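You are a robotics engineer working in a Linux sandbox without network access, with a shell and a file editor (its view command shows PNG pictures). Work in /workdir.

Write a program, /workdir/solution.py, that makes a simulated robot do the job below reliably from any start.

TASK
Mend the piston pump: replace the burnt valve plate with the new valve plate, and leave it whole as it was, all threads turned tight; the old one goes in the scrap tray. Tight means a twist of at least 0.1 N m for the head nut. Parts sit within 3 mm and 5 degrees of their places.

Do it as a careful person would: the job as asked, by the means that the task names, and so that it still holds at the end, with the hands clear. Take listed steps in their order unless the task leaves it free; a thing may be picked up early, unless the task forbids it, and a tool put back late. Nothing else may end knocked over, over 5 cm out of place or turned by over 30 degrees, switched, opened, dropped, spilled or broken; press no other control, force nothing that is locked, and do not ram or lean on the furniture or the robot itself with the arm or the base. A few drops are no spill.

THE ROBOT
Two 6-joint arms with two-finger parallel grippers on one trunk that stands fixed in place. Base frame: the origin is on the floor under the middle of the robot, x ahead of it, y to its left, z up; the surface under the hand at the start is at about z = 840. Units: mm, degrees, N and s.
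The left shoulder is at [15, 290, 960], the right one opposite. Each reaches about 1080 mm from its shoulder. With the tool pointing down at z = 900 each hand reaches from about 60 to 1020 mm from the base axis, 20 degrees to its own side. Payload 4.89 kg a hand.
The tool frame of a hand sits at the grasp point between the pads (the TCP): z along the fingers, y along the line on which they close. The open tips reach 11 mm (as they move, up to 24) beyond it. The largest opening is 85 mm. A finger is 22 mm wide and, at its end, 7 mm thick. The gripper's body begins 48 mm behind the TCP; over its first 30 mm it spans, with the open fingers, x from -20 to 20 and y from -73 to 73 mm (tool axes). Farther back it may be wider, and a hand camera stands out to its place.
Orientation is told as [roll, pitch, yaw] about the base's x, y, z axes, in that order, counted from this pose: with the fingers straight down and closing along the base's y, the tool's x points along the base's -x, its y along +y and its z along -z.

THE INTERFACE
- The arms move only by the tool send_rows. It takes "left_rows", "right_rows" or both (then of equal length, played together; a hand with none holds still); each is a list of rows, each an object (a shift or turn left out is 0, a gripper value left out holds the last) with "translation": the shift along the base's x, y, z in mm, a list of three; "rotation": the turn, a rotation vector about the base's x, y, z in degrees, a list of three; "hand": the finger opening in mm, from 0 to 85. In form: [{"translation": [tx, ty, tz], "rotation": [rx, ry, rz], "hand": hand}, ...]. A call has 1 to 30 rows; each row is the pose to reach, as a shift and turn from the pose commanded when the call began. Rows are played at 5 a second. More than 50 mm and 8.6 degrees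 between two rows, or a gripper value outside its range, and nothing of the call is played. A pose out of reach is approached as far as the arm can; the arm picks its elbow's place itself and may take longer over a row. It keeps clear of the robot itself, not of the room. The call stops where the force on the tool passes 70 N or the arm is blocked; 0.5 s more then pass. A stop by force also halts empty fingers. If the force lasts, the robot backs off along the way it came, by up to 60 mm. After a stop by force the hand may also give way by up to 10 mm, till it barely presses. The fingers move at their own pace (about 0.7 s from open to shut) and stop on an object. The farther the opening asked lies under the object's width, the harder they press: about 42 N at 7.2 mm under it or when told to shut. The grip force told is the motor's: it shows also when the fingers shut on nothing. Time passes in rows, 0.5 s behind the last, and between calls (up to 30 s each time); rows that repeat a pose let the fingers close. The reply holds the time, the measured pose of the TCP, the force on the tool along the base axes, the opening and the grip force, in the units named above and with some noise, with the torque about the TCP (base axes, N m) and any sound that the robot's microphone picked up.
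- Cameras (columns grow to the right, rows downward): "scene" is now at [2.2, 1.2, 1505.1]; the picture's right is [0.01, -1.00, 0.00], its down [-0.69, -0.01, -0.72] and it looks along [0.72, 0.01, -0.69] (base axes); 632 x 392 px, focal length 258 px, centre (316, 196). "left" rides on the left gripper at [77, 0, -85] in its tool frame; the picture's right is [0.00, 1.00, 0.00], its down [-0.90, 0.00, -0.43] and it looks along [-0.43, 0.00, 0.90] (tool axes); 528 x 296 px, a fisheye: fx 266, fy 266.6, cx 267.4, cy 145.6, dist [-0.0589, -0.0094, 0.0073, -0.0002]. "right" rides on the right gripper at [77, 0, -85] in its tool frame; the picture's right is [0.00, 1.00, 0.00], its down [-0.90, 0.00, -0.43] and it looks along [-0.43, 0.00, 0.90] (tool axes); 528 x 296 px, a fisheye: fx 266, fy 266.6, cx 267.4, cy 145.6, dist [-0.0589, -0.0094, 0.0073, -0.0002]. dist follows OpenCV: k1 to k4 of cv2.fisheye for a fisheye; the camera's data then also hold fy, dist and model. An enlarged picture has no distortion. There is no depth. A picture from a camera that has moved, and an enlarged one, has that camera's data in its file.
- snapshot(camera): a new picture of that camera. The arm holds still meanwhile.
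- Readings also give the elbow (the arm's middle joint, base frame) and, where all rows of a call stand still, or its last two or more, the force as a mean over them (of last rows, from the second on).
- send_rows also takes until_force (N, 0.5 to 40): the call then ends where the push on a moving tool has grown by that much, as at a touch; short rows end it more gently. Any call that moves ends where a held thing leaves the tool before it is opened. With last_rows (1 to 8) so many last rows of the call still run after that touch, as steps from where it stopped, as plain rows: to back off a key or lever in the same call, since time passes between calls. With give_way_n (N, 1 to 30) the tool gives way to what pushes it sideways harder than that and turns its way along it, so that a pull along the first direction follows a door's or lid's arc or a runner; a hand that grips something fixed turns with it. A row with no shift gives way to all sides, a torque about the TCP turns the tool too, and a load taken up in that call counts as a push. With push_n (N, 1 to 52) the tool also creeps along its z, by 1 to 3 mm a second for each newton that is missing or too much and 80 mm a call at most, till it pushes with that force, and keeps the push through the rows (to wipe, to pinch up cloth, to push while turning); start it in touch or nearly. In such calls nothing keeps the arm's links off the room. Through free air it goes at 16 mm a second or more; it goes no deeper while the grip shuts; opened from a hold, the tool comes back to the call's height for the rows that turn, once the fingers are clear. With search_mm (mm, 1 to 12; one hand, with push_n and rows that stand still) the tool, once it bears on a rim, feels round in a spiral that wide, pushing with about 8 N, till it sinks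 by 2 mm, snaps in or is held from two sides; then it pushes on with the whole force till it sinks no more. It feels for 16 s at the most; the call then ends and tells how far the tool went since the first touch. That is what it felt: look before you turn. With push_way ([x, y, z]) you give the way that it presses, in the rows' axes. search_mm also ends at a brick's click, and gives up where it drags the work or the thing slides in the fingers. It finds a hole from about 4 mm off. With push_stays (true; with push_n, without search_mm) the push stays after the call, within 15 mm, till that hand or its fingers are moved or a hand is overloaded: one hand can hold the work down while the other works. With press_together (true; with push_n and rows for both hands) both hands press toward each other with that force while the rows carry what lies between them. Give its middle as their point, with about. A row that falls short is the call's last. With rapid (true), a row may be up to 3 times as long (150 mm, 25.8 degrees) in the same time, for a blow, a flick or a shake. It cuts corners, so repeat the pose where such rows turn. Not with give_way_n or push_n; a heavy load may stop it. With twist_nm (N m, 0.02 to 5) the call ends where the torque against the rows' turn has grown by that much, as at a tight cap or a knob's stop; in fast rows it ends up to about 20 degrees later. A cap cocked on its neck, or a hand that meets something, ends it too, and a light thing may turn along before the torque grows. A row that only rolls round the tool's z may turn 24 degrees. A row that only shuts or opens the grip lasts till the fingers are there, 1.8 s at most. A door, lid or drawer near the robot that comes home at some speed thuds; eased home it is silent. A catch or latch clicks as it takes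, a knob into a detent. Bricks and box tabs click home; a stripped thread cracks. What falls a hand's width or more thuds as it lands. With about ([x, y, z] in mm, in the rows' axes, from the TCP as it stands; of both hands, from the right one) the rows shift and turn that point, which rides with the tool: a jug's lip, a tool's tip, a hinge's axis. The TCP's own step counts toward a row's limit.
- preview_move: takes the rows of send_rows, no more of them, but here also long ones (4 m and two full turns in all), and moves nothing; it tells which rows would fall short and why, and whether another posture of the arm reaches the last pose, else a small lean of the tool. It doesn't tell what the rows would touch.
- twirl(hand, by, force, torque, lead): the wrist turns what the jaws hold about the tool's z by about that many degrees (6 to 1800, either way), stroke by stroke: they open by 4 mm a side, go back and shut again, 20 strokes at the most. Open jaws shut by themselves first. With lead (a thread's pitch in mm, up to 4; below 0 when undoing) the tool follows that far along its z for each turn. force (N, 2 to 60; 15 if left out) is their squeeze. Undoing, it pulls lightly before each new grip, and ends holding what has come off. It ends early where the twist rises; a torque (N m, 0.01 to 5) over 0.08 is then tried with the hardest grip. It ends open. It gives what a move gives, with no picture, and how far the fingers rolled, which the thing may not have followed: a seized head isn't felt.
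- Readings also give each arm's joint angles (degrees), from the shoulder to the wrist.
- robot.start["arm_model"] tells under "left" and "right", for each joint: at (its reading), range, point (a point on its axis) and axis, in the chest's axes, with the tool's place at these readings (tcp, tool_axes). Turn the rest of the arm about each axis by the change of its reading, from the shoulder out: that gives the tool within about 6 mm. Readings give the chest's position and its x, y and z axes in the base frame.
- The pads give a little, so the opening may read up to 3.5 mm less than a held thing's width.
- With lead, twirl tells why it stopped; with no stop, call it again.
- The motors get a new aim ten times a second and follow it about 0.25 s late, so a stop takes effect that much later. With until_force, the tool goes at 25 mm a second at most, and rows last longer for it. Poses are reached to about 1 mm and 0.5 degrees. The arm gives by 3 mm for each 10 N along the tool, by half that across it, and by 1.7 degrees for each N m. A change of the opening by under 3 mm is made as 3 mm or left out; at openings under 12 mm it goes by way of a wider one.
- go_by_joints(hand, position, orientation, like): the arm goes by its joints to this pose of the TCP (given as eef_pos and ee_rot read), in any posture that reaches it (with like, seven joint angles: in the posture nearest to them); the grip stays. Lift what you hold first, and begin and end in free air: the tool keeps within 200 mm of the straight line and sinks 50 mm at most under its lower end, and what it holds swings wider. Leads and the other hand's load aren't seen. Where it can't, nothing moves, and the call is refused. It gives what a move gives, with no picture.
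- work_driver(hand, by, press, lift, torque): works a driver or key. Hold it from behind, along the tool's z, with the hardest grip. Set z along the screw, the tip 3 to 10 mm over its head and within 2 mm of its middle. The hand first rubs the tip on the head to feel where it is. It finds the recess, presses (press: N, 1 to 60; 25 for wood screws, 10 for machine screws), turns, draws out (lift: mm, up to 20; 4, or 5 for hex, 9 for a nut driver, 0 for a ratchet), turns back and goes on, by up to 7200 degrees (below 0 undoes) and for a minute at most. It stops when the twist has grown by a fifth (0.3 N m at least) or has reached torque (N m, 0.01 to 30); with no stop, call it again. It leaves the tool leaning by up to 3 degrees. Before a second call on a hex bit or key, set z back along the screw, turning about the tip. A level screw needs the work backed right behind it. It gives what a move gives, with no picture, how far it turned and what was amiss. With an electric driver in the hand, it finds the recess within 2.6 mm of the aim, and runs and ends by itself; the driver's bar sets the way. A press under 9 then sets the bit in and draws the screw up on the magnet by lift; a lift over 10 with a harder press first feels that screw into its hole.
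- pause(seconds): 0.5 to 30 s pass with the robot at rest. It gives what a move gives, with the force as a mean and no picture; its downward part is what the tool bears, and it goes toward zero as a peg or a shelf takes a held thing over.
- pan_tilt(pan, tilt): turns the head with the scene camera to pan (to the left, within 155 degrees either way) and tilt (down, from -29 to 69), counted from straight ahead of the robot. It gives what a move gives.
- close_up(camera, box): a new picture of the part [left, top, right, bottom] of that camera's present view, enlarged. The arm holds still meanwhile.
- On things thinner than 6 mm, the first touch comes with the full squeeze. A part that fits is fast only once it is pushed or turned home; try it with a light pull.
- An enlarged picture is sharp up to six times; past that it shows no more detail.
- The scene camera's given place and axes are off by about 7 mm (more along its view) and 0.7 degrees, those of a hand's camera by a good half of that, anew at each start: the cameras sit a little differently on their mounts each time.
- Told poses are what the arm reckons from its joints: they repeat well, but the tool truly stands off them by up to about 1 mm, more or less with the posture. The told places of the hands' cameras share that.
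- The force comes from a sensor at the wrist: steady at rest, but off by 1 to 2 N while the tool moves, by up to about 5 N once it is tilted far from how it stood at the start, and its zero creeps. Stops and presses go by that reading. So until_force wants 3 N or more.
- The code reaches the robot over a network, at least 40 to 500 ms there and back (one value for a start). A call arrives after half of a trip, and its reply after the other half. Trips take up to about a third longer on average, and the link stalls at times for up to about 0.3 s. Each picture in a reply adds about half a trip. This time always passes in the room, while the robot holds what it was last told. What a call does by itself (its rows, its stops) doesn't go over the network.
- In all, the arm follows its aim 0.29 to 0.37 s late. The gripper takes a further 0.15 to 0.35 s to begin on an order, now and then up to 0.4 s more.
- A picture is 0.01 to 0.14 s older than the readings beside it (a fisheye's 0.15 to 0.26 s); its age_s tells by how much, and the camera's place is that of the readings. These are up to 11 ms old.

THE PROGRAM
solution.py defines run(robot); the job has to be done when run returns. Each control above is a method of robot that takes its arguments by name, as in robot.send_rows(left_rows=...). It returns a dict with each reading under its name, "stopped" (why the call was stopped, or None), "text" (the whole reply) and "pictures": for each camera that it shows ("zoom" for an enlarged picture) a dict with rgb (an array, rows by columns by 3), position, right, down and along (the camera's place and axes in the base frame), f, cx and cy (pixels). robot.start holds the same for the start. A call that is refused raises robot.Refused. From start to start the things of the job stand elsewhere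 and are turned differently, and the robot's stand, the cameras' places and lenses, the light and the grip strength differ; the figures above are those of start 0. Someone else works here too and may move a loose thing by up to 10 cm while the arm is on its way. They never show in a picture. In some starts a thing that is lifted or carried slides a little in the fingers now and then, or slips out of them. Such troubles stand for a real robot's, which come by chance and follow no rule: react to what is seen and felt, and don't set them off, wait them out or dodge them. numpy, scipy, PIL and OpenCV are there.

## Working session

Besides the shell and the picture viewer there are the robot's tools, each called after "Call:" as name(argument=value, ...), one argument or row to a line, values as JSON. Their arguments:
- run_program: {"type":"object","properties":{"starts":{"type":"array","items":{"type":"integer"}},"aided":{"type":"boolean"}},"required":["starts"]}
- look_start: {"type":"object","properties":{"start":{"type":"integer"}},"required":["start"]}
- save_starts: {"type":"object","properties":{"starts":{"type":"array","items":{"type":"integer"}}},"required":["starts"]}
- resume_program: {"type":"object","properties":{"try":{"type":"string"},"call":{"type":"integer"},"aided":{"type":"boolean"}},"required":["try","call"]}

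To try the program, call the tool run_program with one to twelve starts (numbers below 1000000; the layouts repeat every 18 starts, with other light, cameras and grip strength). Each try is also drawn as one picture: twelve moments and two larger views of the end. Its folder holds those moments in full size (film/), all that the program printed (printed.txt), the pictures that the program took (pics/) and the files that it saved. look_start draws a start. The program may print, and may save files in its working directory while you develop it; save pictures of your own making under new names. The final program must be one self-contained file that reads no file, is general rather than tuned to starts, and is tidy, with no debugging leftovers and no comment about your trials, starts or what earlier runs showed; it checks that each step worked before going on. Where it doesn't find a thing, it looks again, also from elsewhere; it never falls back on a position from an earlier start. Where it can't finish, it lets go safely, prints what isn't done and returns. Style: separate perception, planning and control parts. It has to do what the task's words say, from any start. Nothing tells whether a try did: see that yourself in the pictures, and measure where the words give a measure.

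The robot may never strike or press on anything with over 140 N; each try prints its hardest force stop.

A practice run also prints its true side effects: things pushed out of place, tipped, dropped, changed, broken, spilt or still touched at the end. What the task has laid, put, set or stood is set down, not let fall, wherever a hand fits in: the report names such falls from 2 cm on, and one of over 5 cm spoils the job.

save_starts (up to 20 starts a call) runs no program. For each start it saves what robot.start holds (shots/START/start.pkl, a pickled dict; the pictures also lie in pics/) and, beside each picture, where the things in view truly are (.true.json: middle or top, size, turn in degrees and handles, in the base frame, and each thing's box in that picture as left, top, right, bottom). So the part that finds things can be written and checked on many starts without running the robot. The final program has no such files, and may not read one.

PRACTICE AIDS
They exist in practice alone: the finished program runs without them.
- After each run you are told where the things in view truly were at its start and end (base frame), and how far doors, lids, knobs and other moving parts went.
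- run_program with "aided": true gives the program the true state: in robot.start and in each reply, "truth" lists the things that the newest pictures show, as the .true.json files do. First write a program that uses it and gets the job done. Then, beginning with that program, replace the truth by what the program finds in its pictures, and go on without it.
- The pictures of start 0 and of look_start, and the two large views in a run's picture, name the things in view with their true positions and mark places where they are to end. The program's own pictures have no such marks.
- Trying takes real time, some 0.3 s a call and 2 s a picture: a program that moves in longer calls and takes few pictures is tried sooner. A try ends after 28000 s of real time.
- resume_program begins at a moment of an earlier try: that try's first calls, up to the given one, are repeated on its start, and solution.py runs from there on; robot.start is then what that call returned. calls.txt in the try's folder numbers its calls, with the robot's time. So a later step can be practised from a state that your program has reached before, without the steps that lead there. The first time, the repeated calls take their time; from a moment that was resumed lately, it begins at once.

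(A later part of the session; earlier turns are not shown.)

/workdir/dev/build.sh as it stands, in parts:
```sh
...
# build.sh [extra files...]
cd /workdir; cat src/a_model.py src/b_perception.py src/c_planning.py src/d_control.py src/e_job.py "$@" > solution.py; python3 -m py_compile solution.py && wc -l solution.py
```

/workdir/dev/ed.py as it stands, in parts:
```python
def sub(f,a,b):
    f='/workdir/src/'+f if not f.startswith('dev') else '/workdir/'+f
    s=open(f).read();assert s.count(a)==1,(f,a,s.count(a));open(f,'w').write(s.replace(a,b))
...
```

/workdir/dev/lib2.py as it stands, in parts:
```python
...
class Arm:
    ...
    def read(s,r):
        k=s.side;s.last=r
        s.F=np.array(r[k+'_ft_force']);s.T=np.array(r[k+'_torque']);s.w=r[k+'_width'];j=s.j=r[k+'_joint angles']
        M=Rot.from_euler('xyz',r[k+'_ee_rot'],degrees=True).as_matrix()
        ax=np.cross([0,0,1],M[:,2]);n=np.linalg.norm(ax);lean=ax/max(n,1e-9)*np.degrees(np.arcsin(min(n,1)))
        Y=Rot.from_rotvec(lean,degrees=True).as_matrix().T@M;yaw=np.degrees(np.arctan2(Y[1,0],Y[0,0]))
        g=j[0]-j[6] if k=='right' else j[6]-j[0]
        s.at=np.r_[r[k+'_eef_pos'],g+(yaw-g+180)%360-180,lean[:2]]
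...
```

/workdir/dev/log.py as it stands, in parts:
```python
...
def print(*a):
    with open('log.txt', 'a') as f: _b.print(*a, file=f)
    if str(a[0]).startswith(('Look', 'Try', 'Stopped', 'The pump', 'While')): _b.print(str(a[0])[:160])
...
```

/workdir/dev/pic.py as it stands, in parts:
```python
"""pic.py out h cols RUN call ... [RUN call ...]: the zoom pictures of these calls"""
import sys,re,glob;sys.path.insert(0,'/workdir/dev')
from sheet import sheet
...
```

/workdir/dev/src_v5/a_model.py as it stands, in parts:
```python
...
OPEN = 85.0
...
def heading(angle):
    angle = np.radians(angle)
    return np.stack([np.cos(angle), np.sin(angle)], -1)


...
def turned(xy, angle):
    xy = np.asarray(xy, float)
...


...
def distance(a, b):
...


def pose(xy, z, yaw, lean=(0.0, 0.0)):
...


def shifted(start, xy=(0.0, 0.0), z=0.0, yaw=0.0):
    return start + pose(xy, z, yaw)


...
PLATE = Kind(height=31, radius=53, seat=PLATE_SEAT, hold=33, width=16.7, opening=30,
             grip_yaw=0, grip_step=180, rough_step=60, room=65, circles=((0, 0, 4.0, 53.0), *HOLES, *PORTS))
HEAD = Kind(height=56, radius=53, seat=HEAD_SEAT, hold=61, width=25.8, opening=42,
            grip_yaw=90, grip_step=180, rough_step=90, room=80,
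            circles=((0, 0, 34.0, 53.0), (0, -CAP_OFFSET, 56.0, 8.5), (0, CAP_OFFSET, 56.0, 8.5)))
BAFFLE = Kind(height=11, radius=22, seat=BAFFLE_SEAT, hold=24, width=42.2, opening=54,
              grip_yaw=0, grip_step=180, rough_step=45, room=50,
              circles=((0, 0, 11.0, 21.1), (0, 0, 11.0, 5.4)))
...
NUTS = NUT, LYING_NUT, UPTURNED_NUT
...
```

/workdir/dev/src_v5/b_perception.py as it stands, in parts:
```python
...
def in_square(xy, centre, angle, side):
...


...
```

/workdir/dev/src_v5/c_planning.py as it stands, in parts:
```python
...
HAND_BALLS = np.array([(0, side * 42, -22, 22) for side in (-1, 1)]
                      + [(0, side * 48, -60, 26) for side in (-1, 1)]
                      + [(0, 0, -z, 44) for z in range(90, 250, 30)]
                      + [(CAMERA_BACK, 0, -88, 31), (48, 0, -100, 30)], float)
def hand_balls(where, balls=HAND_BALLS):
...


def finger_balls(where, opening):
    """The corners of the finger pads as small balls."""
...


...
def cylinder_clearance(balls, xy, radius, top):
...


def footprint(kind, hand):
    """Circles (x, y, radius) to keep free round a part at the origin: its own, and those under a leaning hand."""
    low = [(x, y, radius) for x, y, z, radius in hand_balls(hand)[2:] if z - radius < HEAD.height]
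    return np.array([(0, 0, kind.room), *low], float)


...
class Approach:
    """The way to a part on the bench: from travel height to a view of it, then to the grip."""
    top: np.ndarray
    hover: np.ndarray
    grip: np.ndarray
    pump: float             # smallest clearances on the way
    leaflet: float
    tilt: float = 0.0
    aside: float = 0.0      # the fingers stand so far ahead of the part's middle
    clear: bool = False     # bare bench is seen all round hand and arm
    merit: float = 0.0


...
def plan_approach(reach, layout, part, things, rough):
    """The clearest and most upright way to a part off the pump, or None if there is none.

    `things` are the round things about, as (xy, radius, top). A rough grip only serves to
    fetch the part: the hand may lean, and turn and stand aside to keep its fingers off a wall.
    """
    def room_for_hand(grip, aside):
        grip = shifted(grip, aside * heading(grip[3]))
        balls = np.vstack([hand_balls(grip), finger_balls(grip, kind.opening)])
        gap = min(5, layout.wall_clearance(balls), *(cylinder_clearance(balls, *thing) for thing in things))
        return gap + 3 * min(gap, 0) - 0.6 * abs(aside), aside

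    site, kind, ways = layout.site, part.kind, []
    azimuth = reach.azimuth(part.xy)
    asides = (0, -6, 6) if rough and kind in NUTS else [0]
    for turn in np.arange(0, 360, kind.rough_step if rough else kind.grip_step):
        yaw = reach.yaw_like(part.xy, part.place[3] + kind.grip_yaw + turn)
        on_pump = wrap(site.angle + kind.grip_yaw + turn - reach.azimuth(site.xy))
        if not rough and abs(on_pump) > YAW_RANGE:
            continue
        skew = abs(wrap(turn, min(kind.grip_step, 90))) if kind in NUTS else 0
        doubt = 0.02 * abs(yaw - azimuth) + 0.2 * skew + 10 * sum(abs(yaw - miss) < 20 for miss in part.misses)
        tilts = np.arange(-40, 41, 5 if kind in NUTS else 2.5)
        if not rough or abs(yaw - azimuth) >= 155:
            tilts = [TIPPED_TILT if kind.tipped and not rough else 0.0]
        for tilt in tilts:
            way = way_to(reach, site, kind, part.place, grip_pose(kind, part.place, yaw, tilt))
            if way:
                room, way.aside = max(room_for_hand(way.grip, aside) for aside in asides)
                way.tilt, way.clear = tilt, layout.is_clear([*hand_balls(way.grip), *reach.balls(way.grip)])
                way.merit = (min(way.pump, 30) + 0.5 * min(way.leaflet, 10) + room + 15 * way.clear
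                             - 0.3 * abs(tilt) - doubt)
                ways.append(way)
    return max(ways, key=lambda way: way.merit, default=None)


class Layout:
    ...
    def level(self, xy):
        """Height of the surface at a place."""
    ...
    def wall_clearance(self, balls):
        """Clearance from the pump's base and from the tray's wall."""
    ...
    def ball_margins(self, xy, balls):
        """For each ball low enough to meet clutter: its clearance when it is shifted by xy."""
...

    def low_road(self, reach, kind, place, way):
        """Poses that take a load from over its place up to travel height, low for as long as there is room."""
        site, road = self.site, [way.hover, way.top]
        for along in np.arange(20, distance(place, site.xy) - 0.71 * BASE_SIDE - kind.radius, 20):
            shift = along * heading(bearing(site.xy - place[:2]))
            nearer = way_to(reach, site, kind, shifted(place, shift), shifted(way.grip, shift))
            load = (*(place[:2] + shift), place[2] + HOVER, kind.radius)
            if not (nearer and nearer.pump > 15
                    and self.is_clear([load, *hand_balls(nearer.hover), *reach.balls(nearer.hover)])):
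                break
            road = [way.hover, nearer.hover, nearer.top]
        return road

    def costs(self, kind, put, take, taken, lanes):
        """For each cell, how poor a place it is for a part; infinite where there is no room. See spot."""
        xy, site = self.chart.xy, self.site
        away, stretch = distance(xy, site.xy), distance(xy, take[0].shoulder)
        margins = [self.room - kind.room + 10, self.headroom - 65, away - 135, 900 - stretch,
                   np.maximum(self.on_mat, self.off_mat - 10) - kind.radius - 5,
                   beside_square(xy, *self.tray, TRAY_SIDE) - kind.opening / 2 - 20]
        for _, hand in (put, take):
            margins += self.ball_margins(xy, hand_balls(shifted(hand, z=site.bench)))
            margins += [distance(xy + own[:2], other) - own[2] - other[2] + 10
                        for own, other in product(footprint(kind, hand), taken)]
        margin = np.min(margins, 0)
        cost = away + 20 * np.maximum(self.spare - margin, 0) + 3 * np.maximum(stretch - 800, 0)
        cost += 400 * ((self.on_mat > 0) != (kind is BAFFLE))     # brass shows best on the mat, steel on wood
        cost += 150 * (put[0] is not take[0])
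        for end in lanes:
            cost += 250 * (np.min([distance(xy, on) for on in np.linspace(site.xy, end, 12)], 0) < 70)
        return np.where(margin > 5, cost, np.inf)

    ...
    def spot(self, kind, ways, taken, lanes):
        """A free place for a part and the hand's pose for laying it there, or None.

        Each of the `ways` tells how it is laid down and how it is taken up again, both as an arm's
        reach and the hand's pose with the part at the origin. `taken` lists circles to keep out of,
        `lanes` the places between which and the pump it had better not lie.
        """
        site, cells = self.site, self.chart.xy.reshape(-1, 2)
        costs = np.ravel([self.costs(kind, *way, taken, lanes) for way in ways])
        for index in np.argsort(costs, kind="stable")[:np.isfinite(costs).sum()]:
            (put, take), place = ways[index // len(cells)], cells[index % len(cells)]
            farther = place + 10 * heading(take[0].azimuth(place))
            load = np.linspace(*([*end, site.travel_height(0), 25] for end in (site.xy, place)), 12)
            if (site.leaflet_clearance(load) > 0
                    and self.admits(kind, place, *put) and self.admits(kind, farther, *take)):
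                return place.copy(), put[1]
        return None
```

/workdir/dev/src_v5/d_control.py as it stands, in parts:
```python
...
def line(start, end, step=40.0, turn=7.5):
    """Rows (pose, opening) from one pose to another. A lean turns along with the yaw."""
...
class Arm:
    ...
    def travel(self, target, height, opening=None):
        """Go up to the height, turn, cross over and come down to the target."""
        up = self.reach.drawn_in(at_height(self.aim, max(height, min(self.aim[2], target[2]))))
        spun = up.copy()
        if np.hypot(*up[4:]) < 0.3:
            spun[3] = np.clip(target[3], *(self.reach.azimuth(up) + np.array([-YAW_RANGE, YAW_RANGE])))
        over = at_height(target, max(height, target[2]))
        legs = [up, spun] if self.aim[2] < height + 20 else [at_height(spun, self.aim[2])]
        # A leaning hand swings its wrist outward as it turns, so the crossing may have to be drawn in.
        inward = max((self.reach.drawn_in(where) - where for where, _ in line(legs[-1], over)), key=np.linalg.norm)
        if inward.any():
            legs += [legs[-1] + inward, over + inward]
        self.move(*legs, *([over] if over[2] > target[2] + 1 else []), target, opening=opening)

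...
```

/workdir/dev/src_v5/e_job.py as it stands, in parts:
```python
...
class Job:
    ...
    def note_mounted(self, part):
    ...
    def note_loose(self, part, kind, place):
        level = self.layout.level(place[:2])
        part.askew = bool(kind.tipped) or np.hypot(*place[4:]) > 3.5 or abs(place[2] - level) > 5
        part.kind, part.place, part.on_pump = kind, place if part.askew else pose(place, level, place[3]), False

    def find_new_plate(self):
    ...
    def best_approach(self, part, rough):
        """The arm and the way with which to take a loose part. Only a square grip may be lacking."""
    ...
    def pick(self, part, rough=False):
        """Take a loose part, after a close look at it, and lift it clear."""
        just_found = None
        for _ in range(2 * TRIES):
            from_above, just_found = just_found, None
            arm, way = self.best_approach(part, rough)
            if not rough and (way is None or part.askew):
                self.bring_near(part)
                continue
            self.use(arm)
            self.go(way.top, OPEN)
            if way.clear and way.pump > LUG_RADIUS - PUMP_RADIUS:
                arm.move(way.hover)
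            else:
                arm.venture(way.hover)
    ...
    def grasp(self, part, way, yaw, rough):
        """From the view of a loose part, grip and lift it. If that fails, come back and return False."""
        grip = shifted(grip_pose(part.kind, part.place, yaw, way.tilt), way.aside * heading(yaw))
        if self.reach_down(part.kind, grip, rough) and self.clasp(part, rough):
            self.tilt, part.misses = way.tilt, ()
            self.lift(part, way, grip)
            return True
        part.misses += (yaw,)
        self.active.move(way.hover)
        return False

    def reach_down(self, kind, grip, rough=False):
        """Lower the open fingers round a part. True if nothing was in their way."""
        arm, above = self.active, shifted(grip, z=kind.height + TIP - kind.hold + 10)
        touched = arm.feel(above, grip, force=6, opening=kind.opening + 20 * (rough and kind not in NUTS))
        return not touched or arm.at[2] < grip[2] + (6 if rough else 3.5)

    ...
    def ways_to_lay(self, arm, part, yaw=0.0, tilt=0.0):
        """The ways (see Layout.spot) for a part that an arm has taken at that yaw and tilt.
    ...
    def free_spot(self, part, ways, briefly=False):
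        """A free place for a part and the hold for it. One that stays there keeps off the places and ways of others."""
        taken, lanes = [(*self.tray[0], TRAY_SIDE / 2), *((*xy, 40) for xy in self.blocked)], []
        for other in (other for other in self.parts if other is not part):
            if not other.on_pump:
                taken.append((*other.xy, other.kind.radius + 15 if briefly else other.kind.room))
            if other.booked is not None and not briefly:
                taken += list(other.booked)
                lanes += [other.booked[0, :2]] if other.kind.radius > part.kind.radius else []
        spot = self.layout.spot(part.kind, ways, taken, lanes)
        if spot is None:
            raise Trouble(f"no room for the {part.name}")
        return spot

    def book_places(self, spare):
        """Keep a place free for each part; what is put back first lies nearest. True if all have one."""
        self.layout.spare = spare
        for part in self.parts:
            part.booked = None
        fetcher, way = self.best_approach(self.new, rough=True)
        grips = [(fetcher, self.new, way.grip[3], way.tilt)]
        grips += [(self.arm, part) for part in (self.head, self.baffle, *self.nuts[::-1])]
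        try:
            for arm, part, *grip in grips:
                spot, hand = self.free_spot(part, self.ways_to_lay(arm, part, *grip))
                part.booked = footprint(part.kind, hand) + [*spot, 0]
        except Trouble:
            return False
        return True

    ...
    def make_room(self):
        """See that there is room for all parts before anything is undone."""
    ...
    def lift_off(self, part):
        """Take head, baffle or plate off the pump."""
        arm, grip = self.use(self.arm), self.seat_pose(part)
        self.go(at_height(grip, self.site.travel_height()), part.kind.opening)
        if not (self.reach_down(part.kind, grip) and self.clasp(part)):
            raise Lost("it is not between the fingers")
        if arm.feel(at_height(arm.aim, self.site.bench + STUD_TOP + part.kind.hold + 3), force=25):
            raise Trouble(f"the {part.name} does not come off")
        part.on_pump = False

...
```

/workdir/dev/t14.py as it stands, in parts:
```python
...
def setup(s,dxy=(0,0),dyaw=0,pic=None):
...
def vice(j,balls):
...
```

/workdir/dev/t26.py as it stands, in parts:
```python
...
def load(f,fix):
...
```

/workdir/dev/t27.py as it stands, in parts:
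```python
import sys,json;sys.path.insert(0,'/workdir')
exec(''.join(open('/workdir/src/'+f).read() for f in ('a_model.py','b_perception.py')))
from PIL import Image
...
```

```bash
cd /workdir && python3 - <<'E'
import sys; sys.path.insert(0,'/workdir/dev')
from ed import *
sub('c_planning.py','''    aside: float = 0.0      # the fingers stand so far ahead of the part's middle
''','''    opening: float = OPEN
    aside: float = 0.0      # the fingers stand so far ahead of the part's middle
''')
sub('c_planning.py','''    fetch the part: the hand may lean, and turn and stand aside to keep its fingers off a wall.
    """
    def room_for_hand(grip, aside):
        grip = shifted(grip, aside * heading(grip[3]))
        balls = np.vstack([hand_balls(grip), finger_balls(grip, kind.opening)])
        gap = min(5, layout.wall_clearance(balls), *(cylinder_clearance(balls, *thing) for thing in things))
        return gap + 3 * min(gap, 0) - 0.6 * abs(aside), aside
''','''    fetch the part: the hand may lean, open wider, and turn and stand aside to keep its fingers off a wall.
    """
    def gap_round(balls):
        return min(5, layout.wall_clearance(balls), *(cylinder_clearance(balls, *thing) for thing in things))

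    def room_for_hand(grip, opening, aside):
        grip = shifted(grip, aside * heading(grip[3]))
        gap = gap_round(np.vstack([hand_balls(grip), finger_balls(grip, opening)]))
        return gap + 3 * min(gap, 0) - 0.6 * abs(aside), opening, aside
''')
sub('c_planning.py','''    asides = (0, -6, 6) if rough and kind in NUTS else [0]
''','''    stances = [(kind.opening, 0)]
    if rough:
        stances += [(kind.opening, -6), (kind.opening, 6)] if kind in NUTS else [(kind.opening + 20, 0)]
''')
sub('c_planning.py','''            if way:
                room, way.aside = max(room_for_hand(way.grip, aside) for aside in asides)
''','''            if way and (rough or gap_round(finger_balls(way.grip, kind.opening)) > 2):
                room, way.opening, way.aside = max(room_for_hand(way.grip, *stance) for stance in stances)
''')
sub('a_model.py','''grip_step=180, rough_step=45, room=50''','''grip_step=180, rough_step=15, room=50''')
sub('e_job.py','''        if self.reach_down(part.kind, grip, rough) and''','''        if self.reach_down(part.kind, grip, way.opening, rough) and''')
sub('e_job.py','''    def reach_down(self, kind, grip, rough=False):''','''    def reach_down(self, kind, grip, opening, rough=False):''')
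sub('e_job.py','''opening=kind.opening + 20 * (rough and kind not in NUTS))''','''opening=opening)''')
sub('e_job.py','''self.reach_down(part.kind, grip) and''','''self.reach_down(part.kind, grip, part.kind.opening) and''')
sub('e_job.py','''(way is None or part.askew):''','''(way is None or part.askew or len(part.misses) > 1):''')
sub('e_job.py','''        level = self.layout.level(place[:2])
        part.askew =''','''        level = self.layout.level(place[:2])
        if distance(place, part.place) > 12:
            part.misses = ()
        part.askew =''')
E
cat > dev/t30.py <<'E'
# offline: a parked part is moved by 40..100 mm; does the planned way keep clear of the true things?
import os;os.environ['OMP_NUM_THREADS']='1';os.environ['OPENBLAS_NUM_THREADS']='1'
exec(open('dev/t14.py').read().split("if __name__")[0])
cv2.setNumThreads(1)
from multiprocessing import Pool
LF={1:(772,-228,-168),4:(816,-355,160)}
for f in glob.glob('shots/*/pics/*.true.json'):
    for t in json.load(open(f))['things']:
        if 'leaflet' in t['name']: LF[int(f.split('/')[1])%18]=(*t['centre'][:2],t['yaw'])
def leaf(s,B):
    if s not in LF: return 99
    x,y,a=LF[s];u,v=turned(B[:,:2]-(x,y),180-a).T;h=B[:,2]-840
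    g=np.array([abs(u)-155,h-213,0.82*(v-81)+0.57*h,-v-81]);return (np.linalg.norm(np.maximum(g,0),axis=0)+np.minimum(g.max(0),0)-B[:,3]).min()
def truly(j,s,p,arm,w):
    g=shifted(w.grip,w.aside*heading(w.grip[3]))
    rows=[x for a,b in ((w.top,w.hover),(w.hover,g)) for x,_ in line(a,b,15)]
    HB=HAND_BALLS.copy();HB[:2,1]=np.sign(HB[:2,1])*(w.opening/2+8);HB[:2,3]=14;HB[2:4,1]=np.sign(HB[2:4,1])*(38+w.opening/8.5);HB[2:4,3]=22
    B=np.vstack([sh(x) for x in rows for sh in (lambda x:hand_balls(x,HB),arm.reach.balls)]+[finger_balls(g,w.opening),hand_balls(w.hover),finger_balls(w.hover,85)])
    return dict(vice=vice(j,B),leaf=leaf(s,B),wall=j.layout.wall_clearance(B)+1,pump=cylinder_clearance(B,j.site.xy,60,1015),
        part=min([99]+[min(cylinder_clearance(B,o.xy,o.kind.radius,840+(34 if o.kind is HEAD else 4 if o.kind is PLATE else o.kind.height)),cylinder_clearance(B,o.xy,min(o.kind.radius,22),840+o.kind.height)) for o in j.parts if o is not p and not o.on_pump]))
def one(s):
    j=setup(s,pic=sorted(glob.glob(f'runs/0[56]?_start{PIC[s]}/pics/005_scene.png'))[0]);j.make_room();rng=np.random.default_rng(s);out=[];n=0
    loc=lambda xy: turned(xy[:2]-j.site.xy,-j.site.angle).round().astype(int).tolist()
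    f,w=j.best_approach(j.new,True);first=j.new.place
    for p in (*j.nuts,j.head,j.baffle):
        xy,h=j.free_spot(p,j.ways_to_lay(j.arm,p));p.on_pump=False;p.place=pose(xy,840,h[3]-p.kind.grip_yaw)
    xy,h=j.free_spot(j.new,j.ways_to_lay(f,j.new,w.grip[3],w.tilt),True);parked=pose(xy,840,first[3]+h[3]-w.grip[3])
    for k,p in enumerate((j.new,j.new,j.baffle,j.head,*j.nuts[::-1])):
        home=first if k==0 else parked if k==1 else p.place
        for _ in range(N if k<5 else N//2):
            for _ in range(300):
                xy=home[:2]+rng.uniform(40,100)*heading(rng.uniform(0,360));R=p.kind.radius+10;b=np.array([[*xy,840,R]]);u,v=loc(xy)
                if min(vice(j,b),leaf(s,b),j.layout.wall_clearance(b))>0 and v+R<195 and u-R>-500 and not in_square(xy,*j.tray,150) and all(distance(xy,o.xy)>R+o.kind.radius for o in j.parts if o is not p and not o.on_pump): break
            p.place=pose(xy,840,home[3]);n+=1;mode='sq'
            try:
                arm,w=j.best_approach(p,k==0)
                if w is None or k==0: mode='rough';arm,w=j.best_approach(p,True);j.free_spot(p,j.ways_to_lay(arm,p,w.grip[3],w.tilt),True)
                bad={a:round(b) for a,b in truly(j,s,p,arm,w).items() if b<0}
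                if bad or V and mode!='sq' and k: out.append(f'{s} {k} {p.name} {loc(home)}->{loc(xy)} {mode} {arm.side[0]} yaw {w.grip[3]:.0f} tilt {w.tilt} clear {w.clear} {bad}')
            except Trouble as e: out.append(f'{s} {k} {loc(home)}->{loc(xy)} {e}')
        if k: j.note_mounted(p)
    return n,out
PIC={s%18:s for s in (720,721,722,723,724,725,726,727,728,729,730,911,912,913,914,915,916,917)}
N=int(sys.argv[1]);V=os.environ.get('V')
if __name__=='__main__':
    tot=bad=0
    with Pool(2) as P:
        for n,o in P.imap(one,list(map(int,sys.argv[2:])) or range(18)):
            tot+=n;bad+=len(o)
            if o: print('\n'.join(o),flush=True)
    print(bad,'of',tot)
E
time python3 dev/t30.py 8
```

```text
0 0 [210, 35]->[286, -11] the new valve plate is out of reach
0 0 [210, 35]->[277, 6] the new valve plate is out of reach
0 0 [210, 35]->[299, 37] the new valve plate is out of reach
0 0 [210, 35]->[299, 54] the new valve plate is out of reach
0 2 oil baffle [-260, -305]->[-165, -331] sq r yaw 15 tilt 0.0 clear True {'leaf': -1}
3 0 [216, 51]->[153, 44] no room for the new valve plate
3 0 [216, 51]->[160, 17] no room for the new valve plate
3 0 [216, 51]->[297, 28] the new valve plate is out of reach
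4 0 [183, 62]->[272, 20] the new valve plate is out of reach
4 0 [183, 62]->[260, 33] no room for the new valve plate
4 0 [183, 62]->[251, 44] no room for the new valve plate
5 0 [178, 37]->[243, 26] no room for the new valve plate
5 1 new valve plate [-220, -185]->[-177, -265] sq r yaw -67 tilt 0.0 clear True {'leaf': -6}
5 2 oil baffle [-195, -65]->[-288, -54] sq r yaw 15 tilt 0.0 clear False {'vice': -17}
5 4 head nut [-355, -180]->[-384, -114] sq r yaw 15 tilt 0.0 clear False {'vice': -18}
5 7 head nut [-285, -120]->[-285, -39] sq r yaw 15 tilt 0.0 clear False {'vice': -14}
6 0 [186, 66]->[211, 31] no room for the new valve plate
6 0 [186, 66]->[226, 61] no room for the new valve plate
6 5 head nut [-355, -175]->[-356, -99] sq r yaw 15 tilt 0.0 clear False {'vice': -13}
7 0 [175, 63]->[237, 16] no room for the new valve plate
7 0 [175, 63]->[216, 22] no room for the new valve plate
7 0 [175, 63]->[252, 58] no room for the new valve plate
8 0 new valve plate [12, 134]->[-47, 61] rough r yaw -63 tilt 35.0 clear False {'wall': -1}
8 4 head nut [-360, -180]->[-398, -111] sq r yaw 14 tilt 0.0 clear False {'vice': -20}
8 4 head nut [-360, -180]->[-376, -114] sq r yaw 14 tilt 0.0 clear False {'vice': -17}
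9 0 [221, 68]->[293, 26] the new valve plate is out of reach
9 0 new valve plate [221, 68]->[301, 23] rough r yaw 39 tilt 40.0 clear False {'leaf': -26}
9 6 head nut [-280, -130]->[-341, -64] sq r yaw 15 tilt 0.0 clear False {'vice': -15}
10 0 [160, 11]->[242, -25] no room for the new valve plate
10 0 [160, 11]->[192, -32] no room for the new valve plate
10 1 new valve plate [-170, -205]->[-113, -216] sq l yaw -103 tilt 0.0 clear True {'leaf': -10}
10 7 head nut [-415, -150]->[-388, -90] sq l yaw -22 tilt 0.0 clear False {'vice': -25}
11 4 head nut [-270, -330]->[-195, -329] sq l yaw -22 tilt 0.0 clear False {'leaf': -24}
11 4 head nut [-270, -330]->[-210, -310] sq l yaw -22 tilt 0.0 clear True {'leaf': -14}
12 0 [260, 72]->[312, 54] the new valve plate is out of reach
12 0 [260, 72]->[320, 125] the new valve plate is out of reach
12 0 [260, 72]->[319, -1] the new valve plate is out of reach
12 0 [260, 72]->[321, 42] the new valve plate is out of reach
12 5 head nut [-360, -175]->[-356, -129] sq r yaw 15 tilt 0.0 clear False {'vice': -1}
12 5 head nut [-360, -175]->[-401, -112] sq r yaw 15 tilt 0.0 clear False {'vice': -19}
13 0 [347, 73]->[336, -18] no room for the new valve plate
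13 0 [347, 73]->[407, 0] no room for the new valve plate
13 0 [347, 73]->[418, 69] no room for the new valve plate
13 4 head nut [-272, -138]->[-312, -97] sq l yaw -4 tilt 0.0 clear False {'vice': -17}
13 6 head nut [-301, 138]->[-360, 136] sq l yaw -4 tilt 0.0 clear False {'vice': -3}
13 6 head nut [-301, 138]->[-335, 47] sq l yaw -4 tilt 0.0 clear False {'vice': -14}
14 0 [163, 60]->[215, -3] no room for the new valve plate
14 0 [163, 60]->[216, 17] no room for the new valve plate
14 0 [163, 60]->[197, 24] no room for the new valve plate
15 0 new valve plate [190, 30]->[223, -45] rough r yaw -104 tilt -17.5 clear False {'leaf': 0}
15 0 [190, 30]->[248, 47] no room for the new valve plate
15 0 [190, 30]->[257, 20] no room for the new valve plate
15 0 new valve plate [190, 30]->[238, -42] rough r yaw -104 tilt -22.5 clear False {'leaf': -8}
15 0 [190, 30]->[258, 4] no room for the new valve plate
15 0 [190, 30]->[222, 4] no room for the new valve plate
16 0 [198, 81]->[275, 91] no room for the new valve plate
16 0 new valve plate [198, 81]->[254, 8] rough r yaw 63 tilt 25.0 clear False {'leaf': -25}
16 0 [198, 81]->[212, 41] no room for the new valve plate
16 0 [198, 81]->[295, 72] the new valve plate is out of reach
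17 0 [235, 68]->[185, 26] no room for the new valve plate
17 0 [235, 68]->[319, 76] no room for the new valve plate
17 0 [235, 68]->[191, 34] no room for the new valve plate
17 0 [235, 68]->[280, 67] no room for the new valve plate
17 0 [235, 68]->[323, 89] no room for the new valve plate
17 2 oil baffle [-185, -60]->[-273, -35] sq l yaw -22 tilt 0.0 clear False {'vice': 0}
65 of 936
real	3m3.626s
user	5m50.117s
sys	0m1.291s
```

```bash
cd /workdir && for f in dev/src_ctx3/e_job.py dev/src_ctx5/e_job.py dev/solution_v1.py dev/solution_v2.py dev/solution_v3.py; do echo "== $f"; grep -n -i "fetch\|bring_near(self.new\|(\"scrap\|take off" $f | cut -c1-150; done; cat dev/t14_after.txt | cut -c1-200
```

```text
== dev/src_ctx3/e_job.py
317:        """Fetch a plate with a leaning hand to where the working arm takes it from above."""
531:                *moves("take off", [*self.nuts, self.head, self.baffle], self.park),
532:                *moves("scrap", [self.burnt], self.scrap),
== dev/src_ctx5/e_job.py
360:        fetcher, way = self.best_approach(self.new, rough=True)
361:        holds = [(self.new, fetcher, self.laying_hold(fetcher, self.new, way.grip[3], way.tilt))]
380:        """Fetch a part with any grip to where the working arm takes it squarely from above."""
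595:                *moves("take off", [*self.nuts, self.head, self.baffle], self.park),
597:                *moves("scrap", [self.burnt], self.lay_in_tray),
598:                *moves("fetch", [self.new], partial(self.park, briefly=True), partial(self.pick, rough=True)),
== dev/solution_v1.py
110:    rough_step: float       # the step in which there is a grip that does for fetching it
649:    A rough grip only serves to fetch the part: the hand may lean, and take it by any two flats.
1259:        fetcher, way = self.best_approach(self.new, rough=True)
1260:        holds = [(self.new, fetcher, self.laying_holds(fetcher, self.new, way.grip[3], way.tilt))]
1278:        """Fetch a part with any grip to where the working arm takes it squarely from above."""
1510:                *moves("take off", [*self.nuts, self.head, self.baffle], self.park),
1511:                ("scrap the burnt valve plate", self.scrap),
1512:                *moves("fetch", [self.new], partial(self.park, briefly=True), partial(self.pick, rough=True)),
== dev/solution_v2.py
110:    rough_step: float       # the step in which there is a grip that does for fetching it
658:    A rough grip only serves to fetch the part: the hand may lean, and take it by any two flats.
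1278:        fetcher, way = self.best_approach(self.new, rough=True)
1279:        holds = [(self.new, fetcher, self.laying_holds(fetcher, self.new, way.grip[3], way.tilt))]
1297:        """Fetch a part with any grip to where the working arm takes it squarely from above."""
1529:                *moves("take off", [*self.nuts, self.head, self.baffle], self.park),
1530:                ("scrap the burnt valve plate", self.scrap),
1531:                *moves("fetch", [self.new], partial(self.park, briefly=True), partial(self.pick, rough=True)),
== dev/solution_v3.py
110:    rough_step: float       # the step in which there is a grip that does for fetching it
667:    A rough grip only serves to fetch the part: the hand may lean, and take it by any two flats.
1301:        fetcher, way = self.best_approach(self.new, rough=True)
1302:        holds = [(self.new, fetcher, self.laying_holds(fetcher, self.new, way.grip[3], way.tilt))]
1342:        """Fetch a part with any grip to where the working arm takes it squarely from above."""
1574:                *moves("take off", [*self.nuts, self.head, self.baffle], self.park),
1575:                ("scrap the burnt valve plate", self.scrap),
1576:                *moves("fetch", [self.new], partial(self.park, briefly=True), partial(self.pick, rough=True)),
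0 l yaw -44 tilt 25 pump 45 -> 46 [-200, -195] over -11 vice 126 leaf -30 pump 61 [[-370, -190], [-170, -65], [-390, -355], [-330, -375], [-345, -310], [-270, -350]] 4
1 l yaw -42 tilt 5 pump 31 -> 3 [-195, -195] over -25 vice 117 leaf -23 pump 63 [[-355, -165], [-160, -60], [-285, -335], [-380, -330], [-330, -290], [-270, -270]] 4
2 l yaw -62 tilt 32 pump 19 -> -107 [-210, -200] over -56 vice 86 leaf -30 pump 42 [[-365, -170], [95, 130], [-120, -150], [-385, -340], [-340, -295], [-280, -275]] 4
3 l yaw -28 tilt 25 pump 34 -> -73 [-140, -195] over -21 vice 87 leaf -32 pump 52 [[-300, -180], [-270, -325], [-395, -245], [-310, -405], [-355, -355], [-350, -290]] 4
4 l yaw -44 tilt 18 pump 42 -> -134 [-165, -200] over -18 vice 174 leaf -67 pump 20 [[-325, -180], [-180, -65], [-325, -365], [-330, -300], [-270, -330], [-245, -270]] 4
5 l yaw -82 tilt 30 pump 31 -> 53 [-245, -195] over -7 vice 117 leaf -19 pump 60 [[-405, -185], [-190, -60], [-345, -360], [-390, -305], [-280, -350], [-240, -300]] 5
6 l yaw -71 tilt 22 pump 50 -> 64 [-265, -195] over -11 vice 115 leaf -8 pump 62 [[-350, -410], [-210, -65], [-385, -305], [-240, -300], [-360, -245], [-375, -185]] 5
7 l yaw -30 tilt 15 pump 39 -> 15 [-165, -215] over -12 vice 111 leaf -44 pump 63 [[-320, -175], [-140, -60], [-375, -285], [-270, -345], [-310, -295], [-250, -275]] 3
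8 l yaw -63 tilt 2 pump 32 -> -63 [-255, -195] over -18 vice 67 leaf 18 pump 25 [[-415, -180], [-195, -60], [-375, -295], [-290, -345], [-310, -285], [-245, -300]] 3
9 l yaw -21 tilt 22 pump 38 -> 24 [-190, -210] over -25 vice 101 leaf -32 pump 62 [[-395, -175], [-150, -60], [-310, -395], [-355, -295], [-300, -330], [-240, -305]] 4
10 l yaw -58 tilt 15 pump 16 -> -103 [-150, -190] over -22 vice 140 leaf -51 pump 24 [[-310, -170], [-140, -60], [-400, -330], [-360, -280], [-295, -290], [-230, -260]] 3
11 l yaw -44 tilt 40 pump 32 -> 46 [-235, -205] over -58 vice 118 leaf 4 pump 49 [[-410, -160], [-180, -60], [-330, -370], [-270, -340], [-385, -340], [-390, -275]] 3
12 l yaw -62 tilt 40 pump 119 -> -152 [-255, -190] over -18 vice 122 leaf -20 pump 42 [[-270, -350], [-190, -55], [-375, -410], [-380, -300], [-340, -250], [-360, -180]] 3
13 l yaw 14 tilt 10 pump 151 -> 59 [-205, -205] over -16 vice 131 leaf -17 pump 63 [[191, 92], [-177, -71], [-131, -145], [-301, 138], [-311, -219], [-293, -159]] 3
14 l yaw -41 tilt 8 pump 33 -> 49 [-210, -200] over -24 vice 129 leaf -26 pump 63 [[-370, -170], [-185, -65], [-305, -340], [-390, -335], [-345, -290], [-280, -280]] 3
15 l yaw -44 tilt 22 pump 35 -> 46 [-185, -195] over -10 vice 125 leaf -29 pump 62 [[-340, -175], [-155, -60], [-380, -285], [-330, -370], [-325, -310], [-270, -350]] 4
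16 l yaw -57 tilt 20 pump 67 -> 33 [-135, -200] over -7 vice 122 leaf -66 pump 62 [[-295, -190], [-215, -55], [-310, -375], [-365, -290], [-305, -310], [-240, -300]] 3
17 l yaw -38 tilt 18 pump 49 -> 52 [-245, -200] over -33 vice 117 leaf -4 pump 63 [[-400, -170], [95, 130], [-340, -340], [-240, -305], [-360, -280], [-300, -290]] 3
```

```bash
cd /workdir && cat > dev/t31.py <<'E'
import sys;sys.argv=['',1]
exec(open('dev/t30.py').read().split("\nif __name__")[0])
CASES={3:[(153,44),(160,17)],4:[(260,33),(251,44)],5:[(243,26)],6:[(211,31),(226,61)],7:[(237,16),(216,22)],10:[(242,-25),(192,-32)],13:[(336,-18),(407,0)],14:[(215,-3),(197,24)],15:[(248,47),(222,4)],16:[(275,91),(212,41)],17:[(185,26),(280,67)]}
def two(s):
    j=setup(s,pic=sorted(glob.glob(f'runs/0[56]?_start{PIC[s]}/pics/005_scene.png'))[0]);j.make_room();out=[]
    loc=lambda xy: turned(xy[:2]-j.site.xy,-j.site.angle).round().astype(int).tolist()
    O=(*j.nuts,j.head,j.baffle);f,w0=j.best_approach(j.new,True)
    for p in O:
        xy,h=j.free_spot(p,j.ways_to_lay(j.arm,p));p.on_pump=False;p.place=pose(xy,840,0)
    for c in CASES[s]:
        j.new.place=pose(j.site.xy+turned(c,j.site.angle),840,j.new.place[3]);arm,w=j.best_approach(j.new,True);r=[]
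        for gone in ((),j.nuts,(*j.nuts,j.baffle),O):
            for p in O: p.on_pump=p in gone
            try: xy,h=j.free_spot(j.new,j.ways_to_lay(arm,j.new,w.grip[3],w.tilt),True);r.append((loc(xy),round(h[3])))
            except Trouble: r.append(None)
        for p in O: p.on_pump=False
        out.append(f'{s} spare {j.layout.spare} {c} {arm.side[0]} tilt {w0.tilt}->{w.tilt} {r}')
    return out
with Pool(2) as P:
    for o in P.imap(two,CASES): print('\n'.join(o))
E
python3 dev/t31.py
```

```text
3 spare 25.0 (153, 44) l tilt 25.0->35.0 [None, ([-185, -220], -88), ([-290, -320], -133), ([-195, -195], -133)]
3 spare 25.0 (160, 17) l tilt 25.0->40.0 [None, None, ([-340, -405], -88), ([-220, -200], -133)]
4 spare 25.0 (260, 33) l tilt 17.5->37.5 [None, ([-350, -410], -89), ([-350, -410], -89), ([-205, -200], -134)]
4 spare 25.0 (251, 44) l tilt 17.5->32.5 [None, ([-285, -320], -134), ([-145, -210], -89), ([-145, -210], -89)]
5 spare 25.0 (243, 26) l tilt 30.0->32.5 [None, ([-315, -175], 68), ([-215, -200], -112), ([-215, -200], -112)]
6 spare 25.0 (211, 31) l tilt 22.5->35.0 [None, ([-305, -175], 64), ([-265, -190], -116), ([-265, -190], -116)]
6 spare 25.0 (226, 61) l tilt 22.5->35.0 [None, ([-305, -175], 64), ([-265, -190], -116), ([-265, -190], -116)]
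7 spare 25.0 (237, 16) l tilt 15.0->40.0 [None, ([-205, -245], -120), ([-195, -225], -120), ([-195, -220], -120)]
7 spare 25.0 (216, 22) l tilt 15.0->37.5 [None, ([-210, -245], -120), ([-185, -225], -120), ([-190, -215], -120)]
10 spare 25.0 (242, -25) l tilt 15.0->35.0 [([-155, -175], 77), ([-190, -195], 77), ([-170, -205], -103), ([-170, -205], -103)]
10 spare 25.0 (192, -32) l tilt 15.0->40.0 [None, None, ([-175, -225], -103), ([-180, -225], -103)]
13 spare 25.0 (336, -18) l tilt 10.0->22.5 [None, ([-286, -194], -121), ([-286, -194], -121), ([-286, -194], -121)]
13 spare 25.0 (407, 0) l tilt 10.0->32.5 [None, None, ([-293, -187], -76), ([-293, -187], -76)]
14 spare 25.0 (215, -3) l tilt 7.5->40.0 [None, ([-210, -220], 49), ([-210, -220], 49), ([-210, -200], 49)]
14 spare 25.0 (197, 24) l tilt 7.5->35.0 [None, ([-210, -200], 49), ([-210, -200], 49), ([-210, -200], 49)]
15 spare 25.0 (248, 47) l tilt 22.5->32.5 [None, ([-285, -320], -134), ([-285, -320], -134), ([-250, -195], 46)]
15 spare 25.0 (222, 4) l tilt 22.5->32.5 [None, ([-285, -320], -134), ([-285, -320], -134), ([-250, -195], 46)]
16 spare 25.0 (275, 91) l tilt 20.0->40.0 [None, None, None, ([-240, -195], -147)]
16 spare 25.0 (212, 41) l tilt 20.0->27.5 [None, ([-325, -315], -147), ([-150, -195], -102), ([-150, -195], -102)]
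17 spare 25.0 (185, 26) l tilt 17.5->37.5 [None, ([-240, -225], 52), ([-240, -225], 52), ([-240, -195], 52)]
17 spare 25.0 (280, 67) l tilt 17.5->27.5 [None, ([-240, -195], 52), ([-240, -195], 52), ([-240, -195], 52)]
```

```bash
cd /workdir && python3 - <<'E'
import sys; sys.path.insert(0,'/workdir/dev')
from ed import *
sub('c_planning.py','''    """Circles (x, y, radius) to keep free round a part at the origin: its own, and those under a leaning hand."""
    low = [(x, y, radius) for x, y, z, radius in hand_balls(hand)[2:] if z - radius < HEAD.height]
    return np.array([(0, 0, kind.room), *low], float)
''','''    """Circles to keep free round a part at the origin: its own, and those under a leaning hand.

    Each is (x, y, radius, height of what may lie there nonetheless).
    """
    low = [(x, y, radius, z - radius - 6) for x, y, z, radius in hand_balls(hand)[2:] if z - radius < HEAD.height]
    return np.array([(0, 0, kind.room, 0), *low], float)
''')
sub('c_planning.py','''product(footprint(kind, hand), taken)]''','''product(footprint(kind, hand), taken) if other[3] > own[3]]''')
sub('c_planning.py','''`taken` lists circles to keep out of,
        `lanes` the places''','''`taken` lists what to keep clear of
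        as (x, y, radius, height), `lanes` the places''')
sub('e_job.py','''        taken, lanes = [(*self.tray[0], TRAY_SIDE / 2), *((*xy, 40) for xy in self.blocked)], []
''','''        taken, lanes = [(*self.tray[0], TRAY_SIDE / 2, np.inf), *((*xy, 40, np.inf) for xy in self.blocked)], []
''')
sub('e_job.py','''other.kind.radius + 15 if briefly else other.kind.room))''','''other.kind.radius + 15 if briefly else other.kind.room, other.kind.height))''')
sub('e_job.py','''taken += list(other.booked)''','''taken += [(*circle, np.inf) for circle in other.booked]''')
sub('e_job.py','''footprint(part.kind, hand) + [*spot, 0]''','''footprint(part.kind, hand)[:, :3] + [*spot, 0]''')
# graded crowding
sub('c_planning.py','''    def low_road(self''','''    def crowding(self, balls):
        """How deep the balls that are low over the bench reach into its clutter, in sum."""
        low = [ball for ball in balls if ball[2] - ball[3] < self.site.bench + 110]
        return sum(max(0, -margin[0]) for margin in self.ball_margins(np.zeros((1, 2)), low))

    def low_road(self''')
sub('c_planning.py','''                             - 0.3 * abs(tilt) - doubt)''','''                             - 0.15 * layout.crowding(hand_balls(way.grip)) - 0.3 * abs(tilt) - doubt)''')
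E
python3 dev/t30.py 8; python3 dev/t14.py | cut -c1-90
```

```text
0 0 [210, 35]->[286, -11] the new valve plate is out of reach
0 0 [210, 35]->[277, 6] the new valve plate is out of reach
0 0 [210, 35]->[299, 37] the new valve plate is out of reach
0 0 [210, 35]->[299, 54] the new valve plate is out of reach
0 2 oil baffle [-260, -305]->[-165, -331] sq r yaw 15 tilt 0.0 clear True {'leaf': -1}
1 0 new valve plate [167, 67]->[181, 9] rough r yaw 78 tilt 20.0 clear False {'leaf': -2}
1 0 new valve plate [167, 67]->[152, -29] rough r yaw -102 tilt -17.5 clear False {'leaf': -3}
3 0 [216, 51]->[139, 8] no room for the new valve plate
3 0 [216, 51]->[153, 44] no room for the new valve plate
3 0 [216, 51]->[160, 17] no room for the new valve plate
3 0 [216, 51]->[297, 28] the new valve plate is out of reach
4 0 [183, 62]->[272, 20] the new valve plate is out of reach
4 0 [183, 62]->[260, 33] no room for the new valve plate
5 1 new valve plate [-220, -185]->[-177, -265] sq r yaw -67 tilt 0.0 clear True {'leaf': -6}
5 2 oil baffle [-195, -65]->[-288, -54] sq r yaw 15 tilt 0.0 clear False {'vice': -17}
5 7 head nut [-285, -120]->[-285, -39] sq r yaw 15 tilt 0.0 clear False {'vice': -14}
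6 6 head nut [-240, -295]->[-183, -352] sq r yaw 15 tilt 0.0 clear True {'leaf': -10}
7 0 new valve plate [175, 63]->[216, 22] rough r yaw -90 tilt -35.0 clear False {'leaf': -26}
8 0 new valve plate [12, 134]->[-47, 61] rough r yaw -63 tilt 35.0 clear False {'wall': -1}
8 4 head nut [-360, -180]->[-398, -111] sq r yaw 74 tilt 0.0 clear False {'vice': -2}
9 0 [221, 68]->[293, 26] the new valve plate is out of reach
9 0 new valve plate [221, 68]->[301, 23] rough r yaw -141 tilt -40.0 clear False {'leaf': -26}
10 0 new valve plate [160, 11]->[192, -32] rough r yaw -118 tilt -15.0 clear False {'leaf': -5}
10 1 new valve plate [-170, -205]->[-113, -216] sq l yaw -103 tilt 0.0 clear True {'leaf': -10}
10 7 head nut [-415, -150]->[-388, -90] sq l yaw 98 tilt 0.0 clear False {'vice': -23}
11 4 head nut [-270, -330]->[-195, -329] sq l yaw -22 tilt 0.0 clear False {'leaf': -24}
11 4 head nut [-270, -330]->[-210, -310] sq l yaw -22 tilt 0.0 clear True {'leaf': -14}
12 0 [260, 72]->[312, 54] the new valve plate is out of reach
12 0 [260, 72]->[320, 125] the new valve plate is out of reach
12 0 [260, 72]->[319, -1] the new valve plate is out of reach
12 0 [260, 72]->[321, 42] the new valve plate is out of reach
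12 5 head nut [-360, -175]->[-356, -129] sq r yaw 15 tilt 0.0 clear False {'vice': -1}
12 5 head nut [-360, -175]->[-401, -112] sq r yaw 75 tilt 0.0 clear False {'vice': -1}
14 0 new valve plate [163, 60]->[215, -3] rough r yaw 79 tilt 32.5 clear False {'leaf': -42}
15 0 new valve plate [190, 30]->[223, -45] rough r yaw -104 tilt -17.5 clear False {'leaf': 0}
15 0 [190, 30]->[248, 47] no room for the new valve plate
15 0 [190, 30]->[257, 20] no room for the new valve plate
15 0 new valve plate [190, 30]->[238, -42] rough r yaw -104 tilt -22.5 clear False {'leaf': -8}
15 0 [190, 30]->[258, 4] no room for the new valve plate
15 0 [190, 30]->[222, 4] no room for the new valve plate
16 0 [198, 81]->[275, 91] no room for the new valve plate
16 0 new valve plate [198, 81]->[254, 8] rough r yaw -117 tilt -25.0 clear False {'leaf': -25}
16 0 [198, 81]->[295, 72] the new valve plate is out of reach
16 2 oil baffle [-210, -60]->[-284, -37] sq r yaw 15 tilt 0.0 clear False {'vice': -15}
17 2 oil baffle [-185, -60]->[-273, -35] sq l yaw -22 tilt 0.0 clear False {'vice': 0}
45 of 936
0 l yaw -44 tilt 25 pump 45 -> 46 [-200, -195] over -11 vice 126 leaf -30 pump 61 [[-370, 
1 l yaw -42 tilt 5 pump 31 -> 3 [-195, -195] over -25 vice 117 leaf -23 pump 63 [[-355, -1
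2 r yaw 58 tilt 15 pump 24 -> 58 [-210, -200] over -45 vice 141 leaf -26 pump 63 [[-365, -
3 l yaw -28 tilt 25 pump 34 -> -73 [-140, -195] over -21 vice 87 leaf -32 pump 52 [[-300, 
4 l yaw -44 tilt 18 pump 42 -> -134 [-165, -200] over -18 vice 174 leaf -67 pump 20 [[-325
5 l yaw -82 tilt 30 pump 31 -> 53 [-245, -195] over -7 vice 117 leaf -19 pump 60 [[-405, -
6 l yaw 109 tilt -22 pump 50 -> -116 [-270, -190] over 66 vice 110 leaf -5 pump 62 [[-305,
7 l yaw -30 tilt 15 pump 39 -> 15 [-165, -215] over -12 vice 111 leaf -44 pump 63 [[-320, 
8 l yaw -63 tilt 0 pump 28 -> -27 [-255, -195] over -6 vice 73 leaf 11 pump 31 [[-415, -18
9 l yaw -21 tilt 22 pump 38 -> 24 [-190, -210] over -25 vice 101 leaf -32 pump 62 [[-395, 
10 l yaw -58 tilt 15 pump 16 -> -103 [-150, -190] over -22 vice 140 leaf -51 pump 24 [[-31
11 l yaw -44 tilt 40 pump 32 -> -134 [-265, -195] over -87 vice 99 leaf -3 pump 49 [[-410,
12 l yaw 118 tilt -40 pump 119 -> 28 [-255, -190] over -18 vice 122 leaf -20 pump 42 [[-27
13 l yaw 74 tilt 30 pump 47 -> -61 [-265, -194] over -39 vice 73 leaf 7 pump 26 [[191, 92]
14 l yaw -41 tilt 8 pump 33 -> 49 [-210, -200] over -24 vice 129 leaf -26 pump 63 [[-370, 
15 l yaw -44 tilt 22 pump 35 -> 46 [-185, -195] over -10 vice 125 leaf -29 pump 62 [[-340,
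16 l yaw -57 tilt 20 pump 67 -> 33 [-135, -200] over -7 vice 122 leaf -66 pump 62 [[-295, 
17 l yaw -38 tilt 18 pump 49 -> 52 [-245, -200] over -33 vice 117 leaf -4 pump 63 [[-400, 
```

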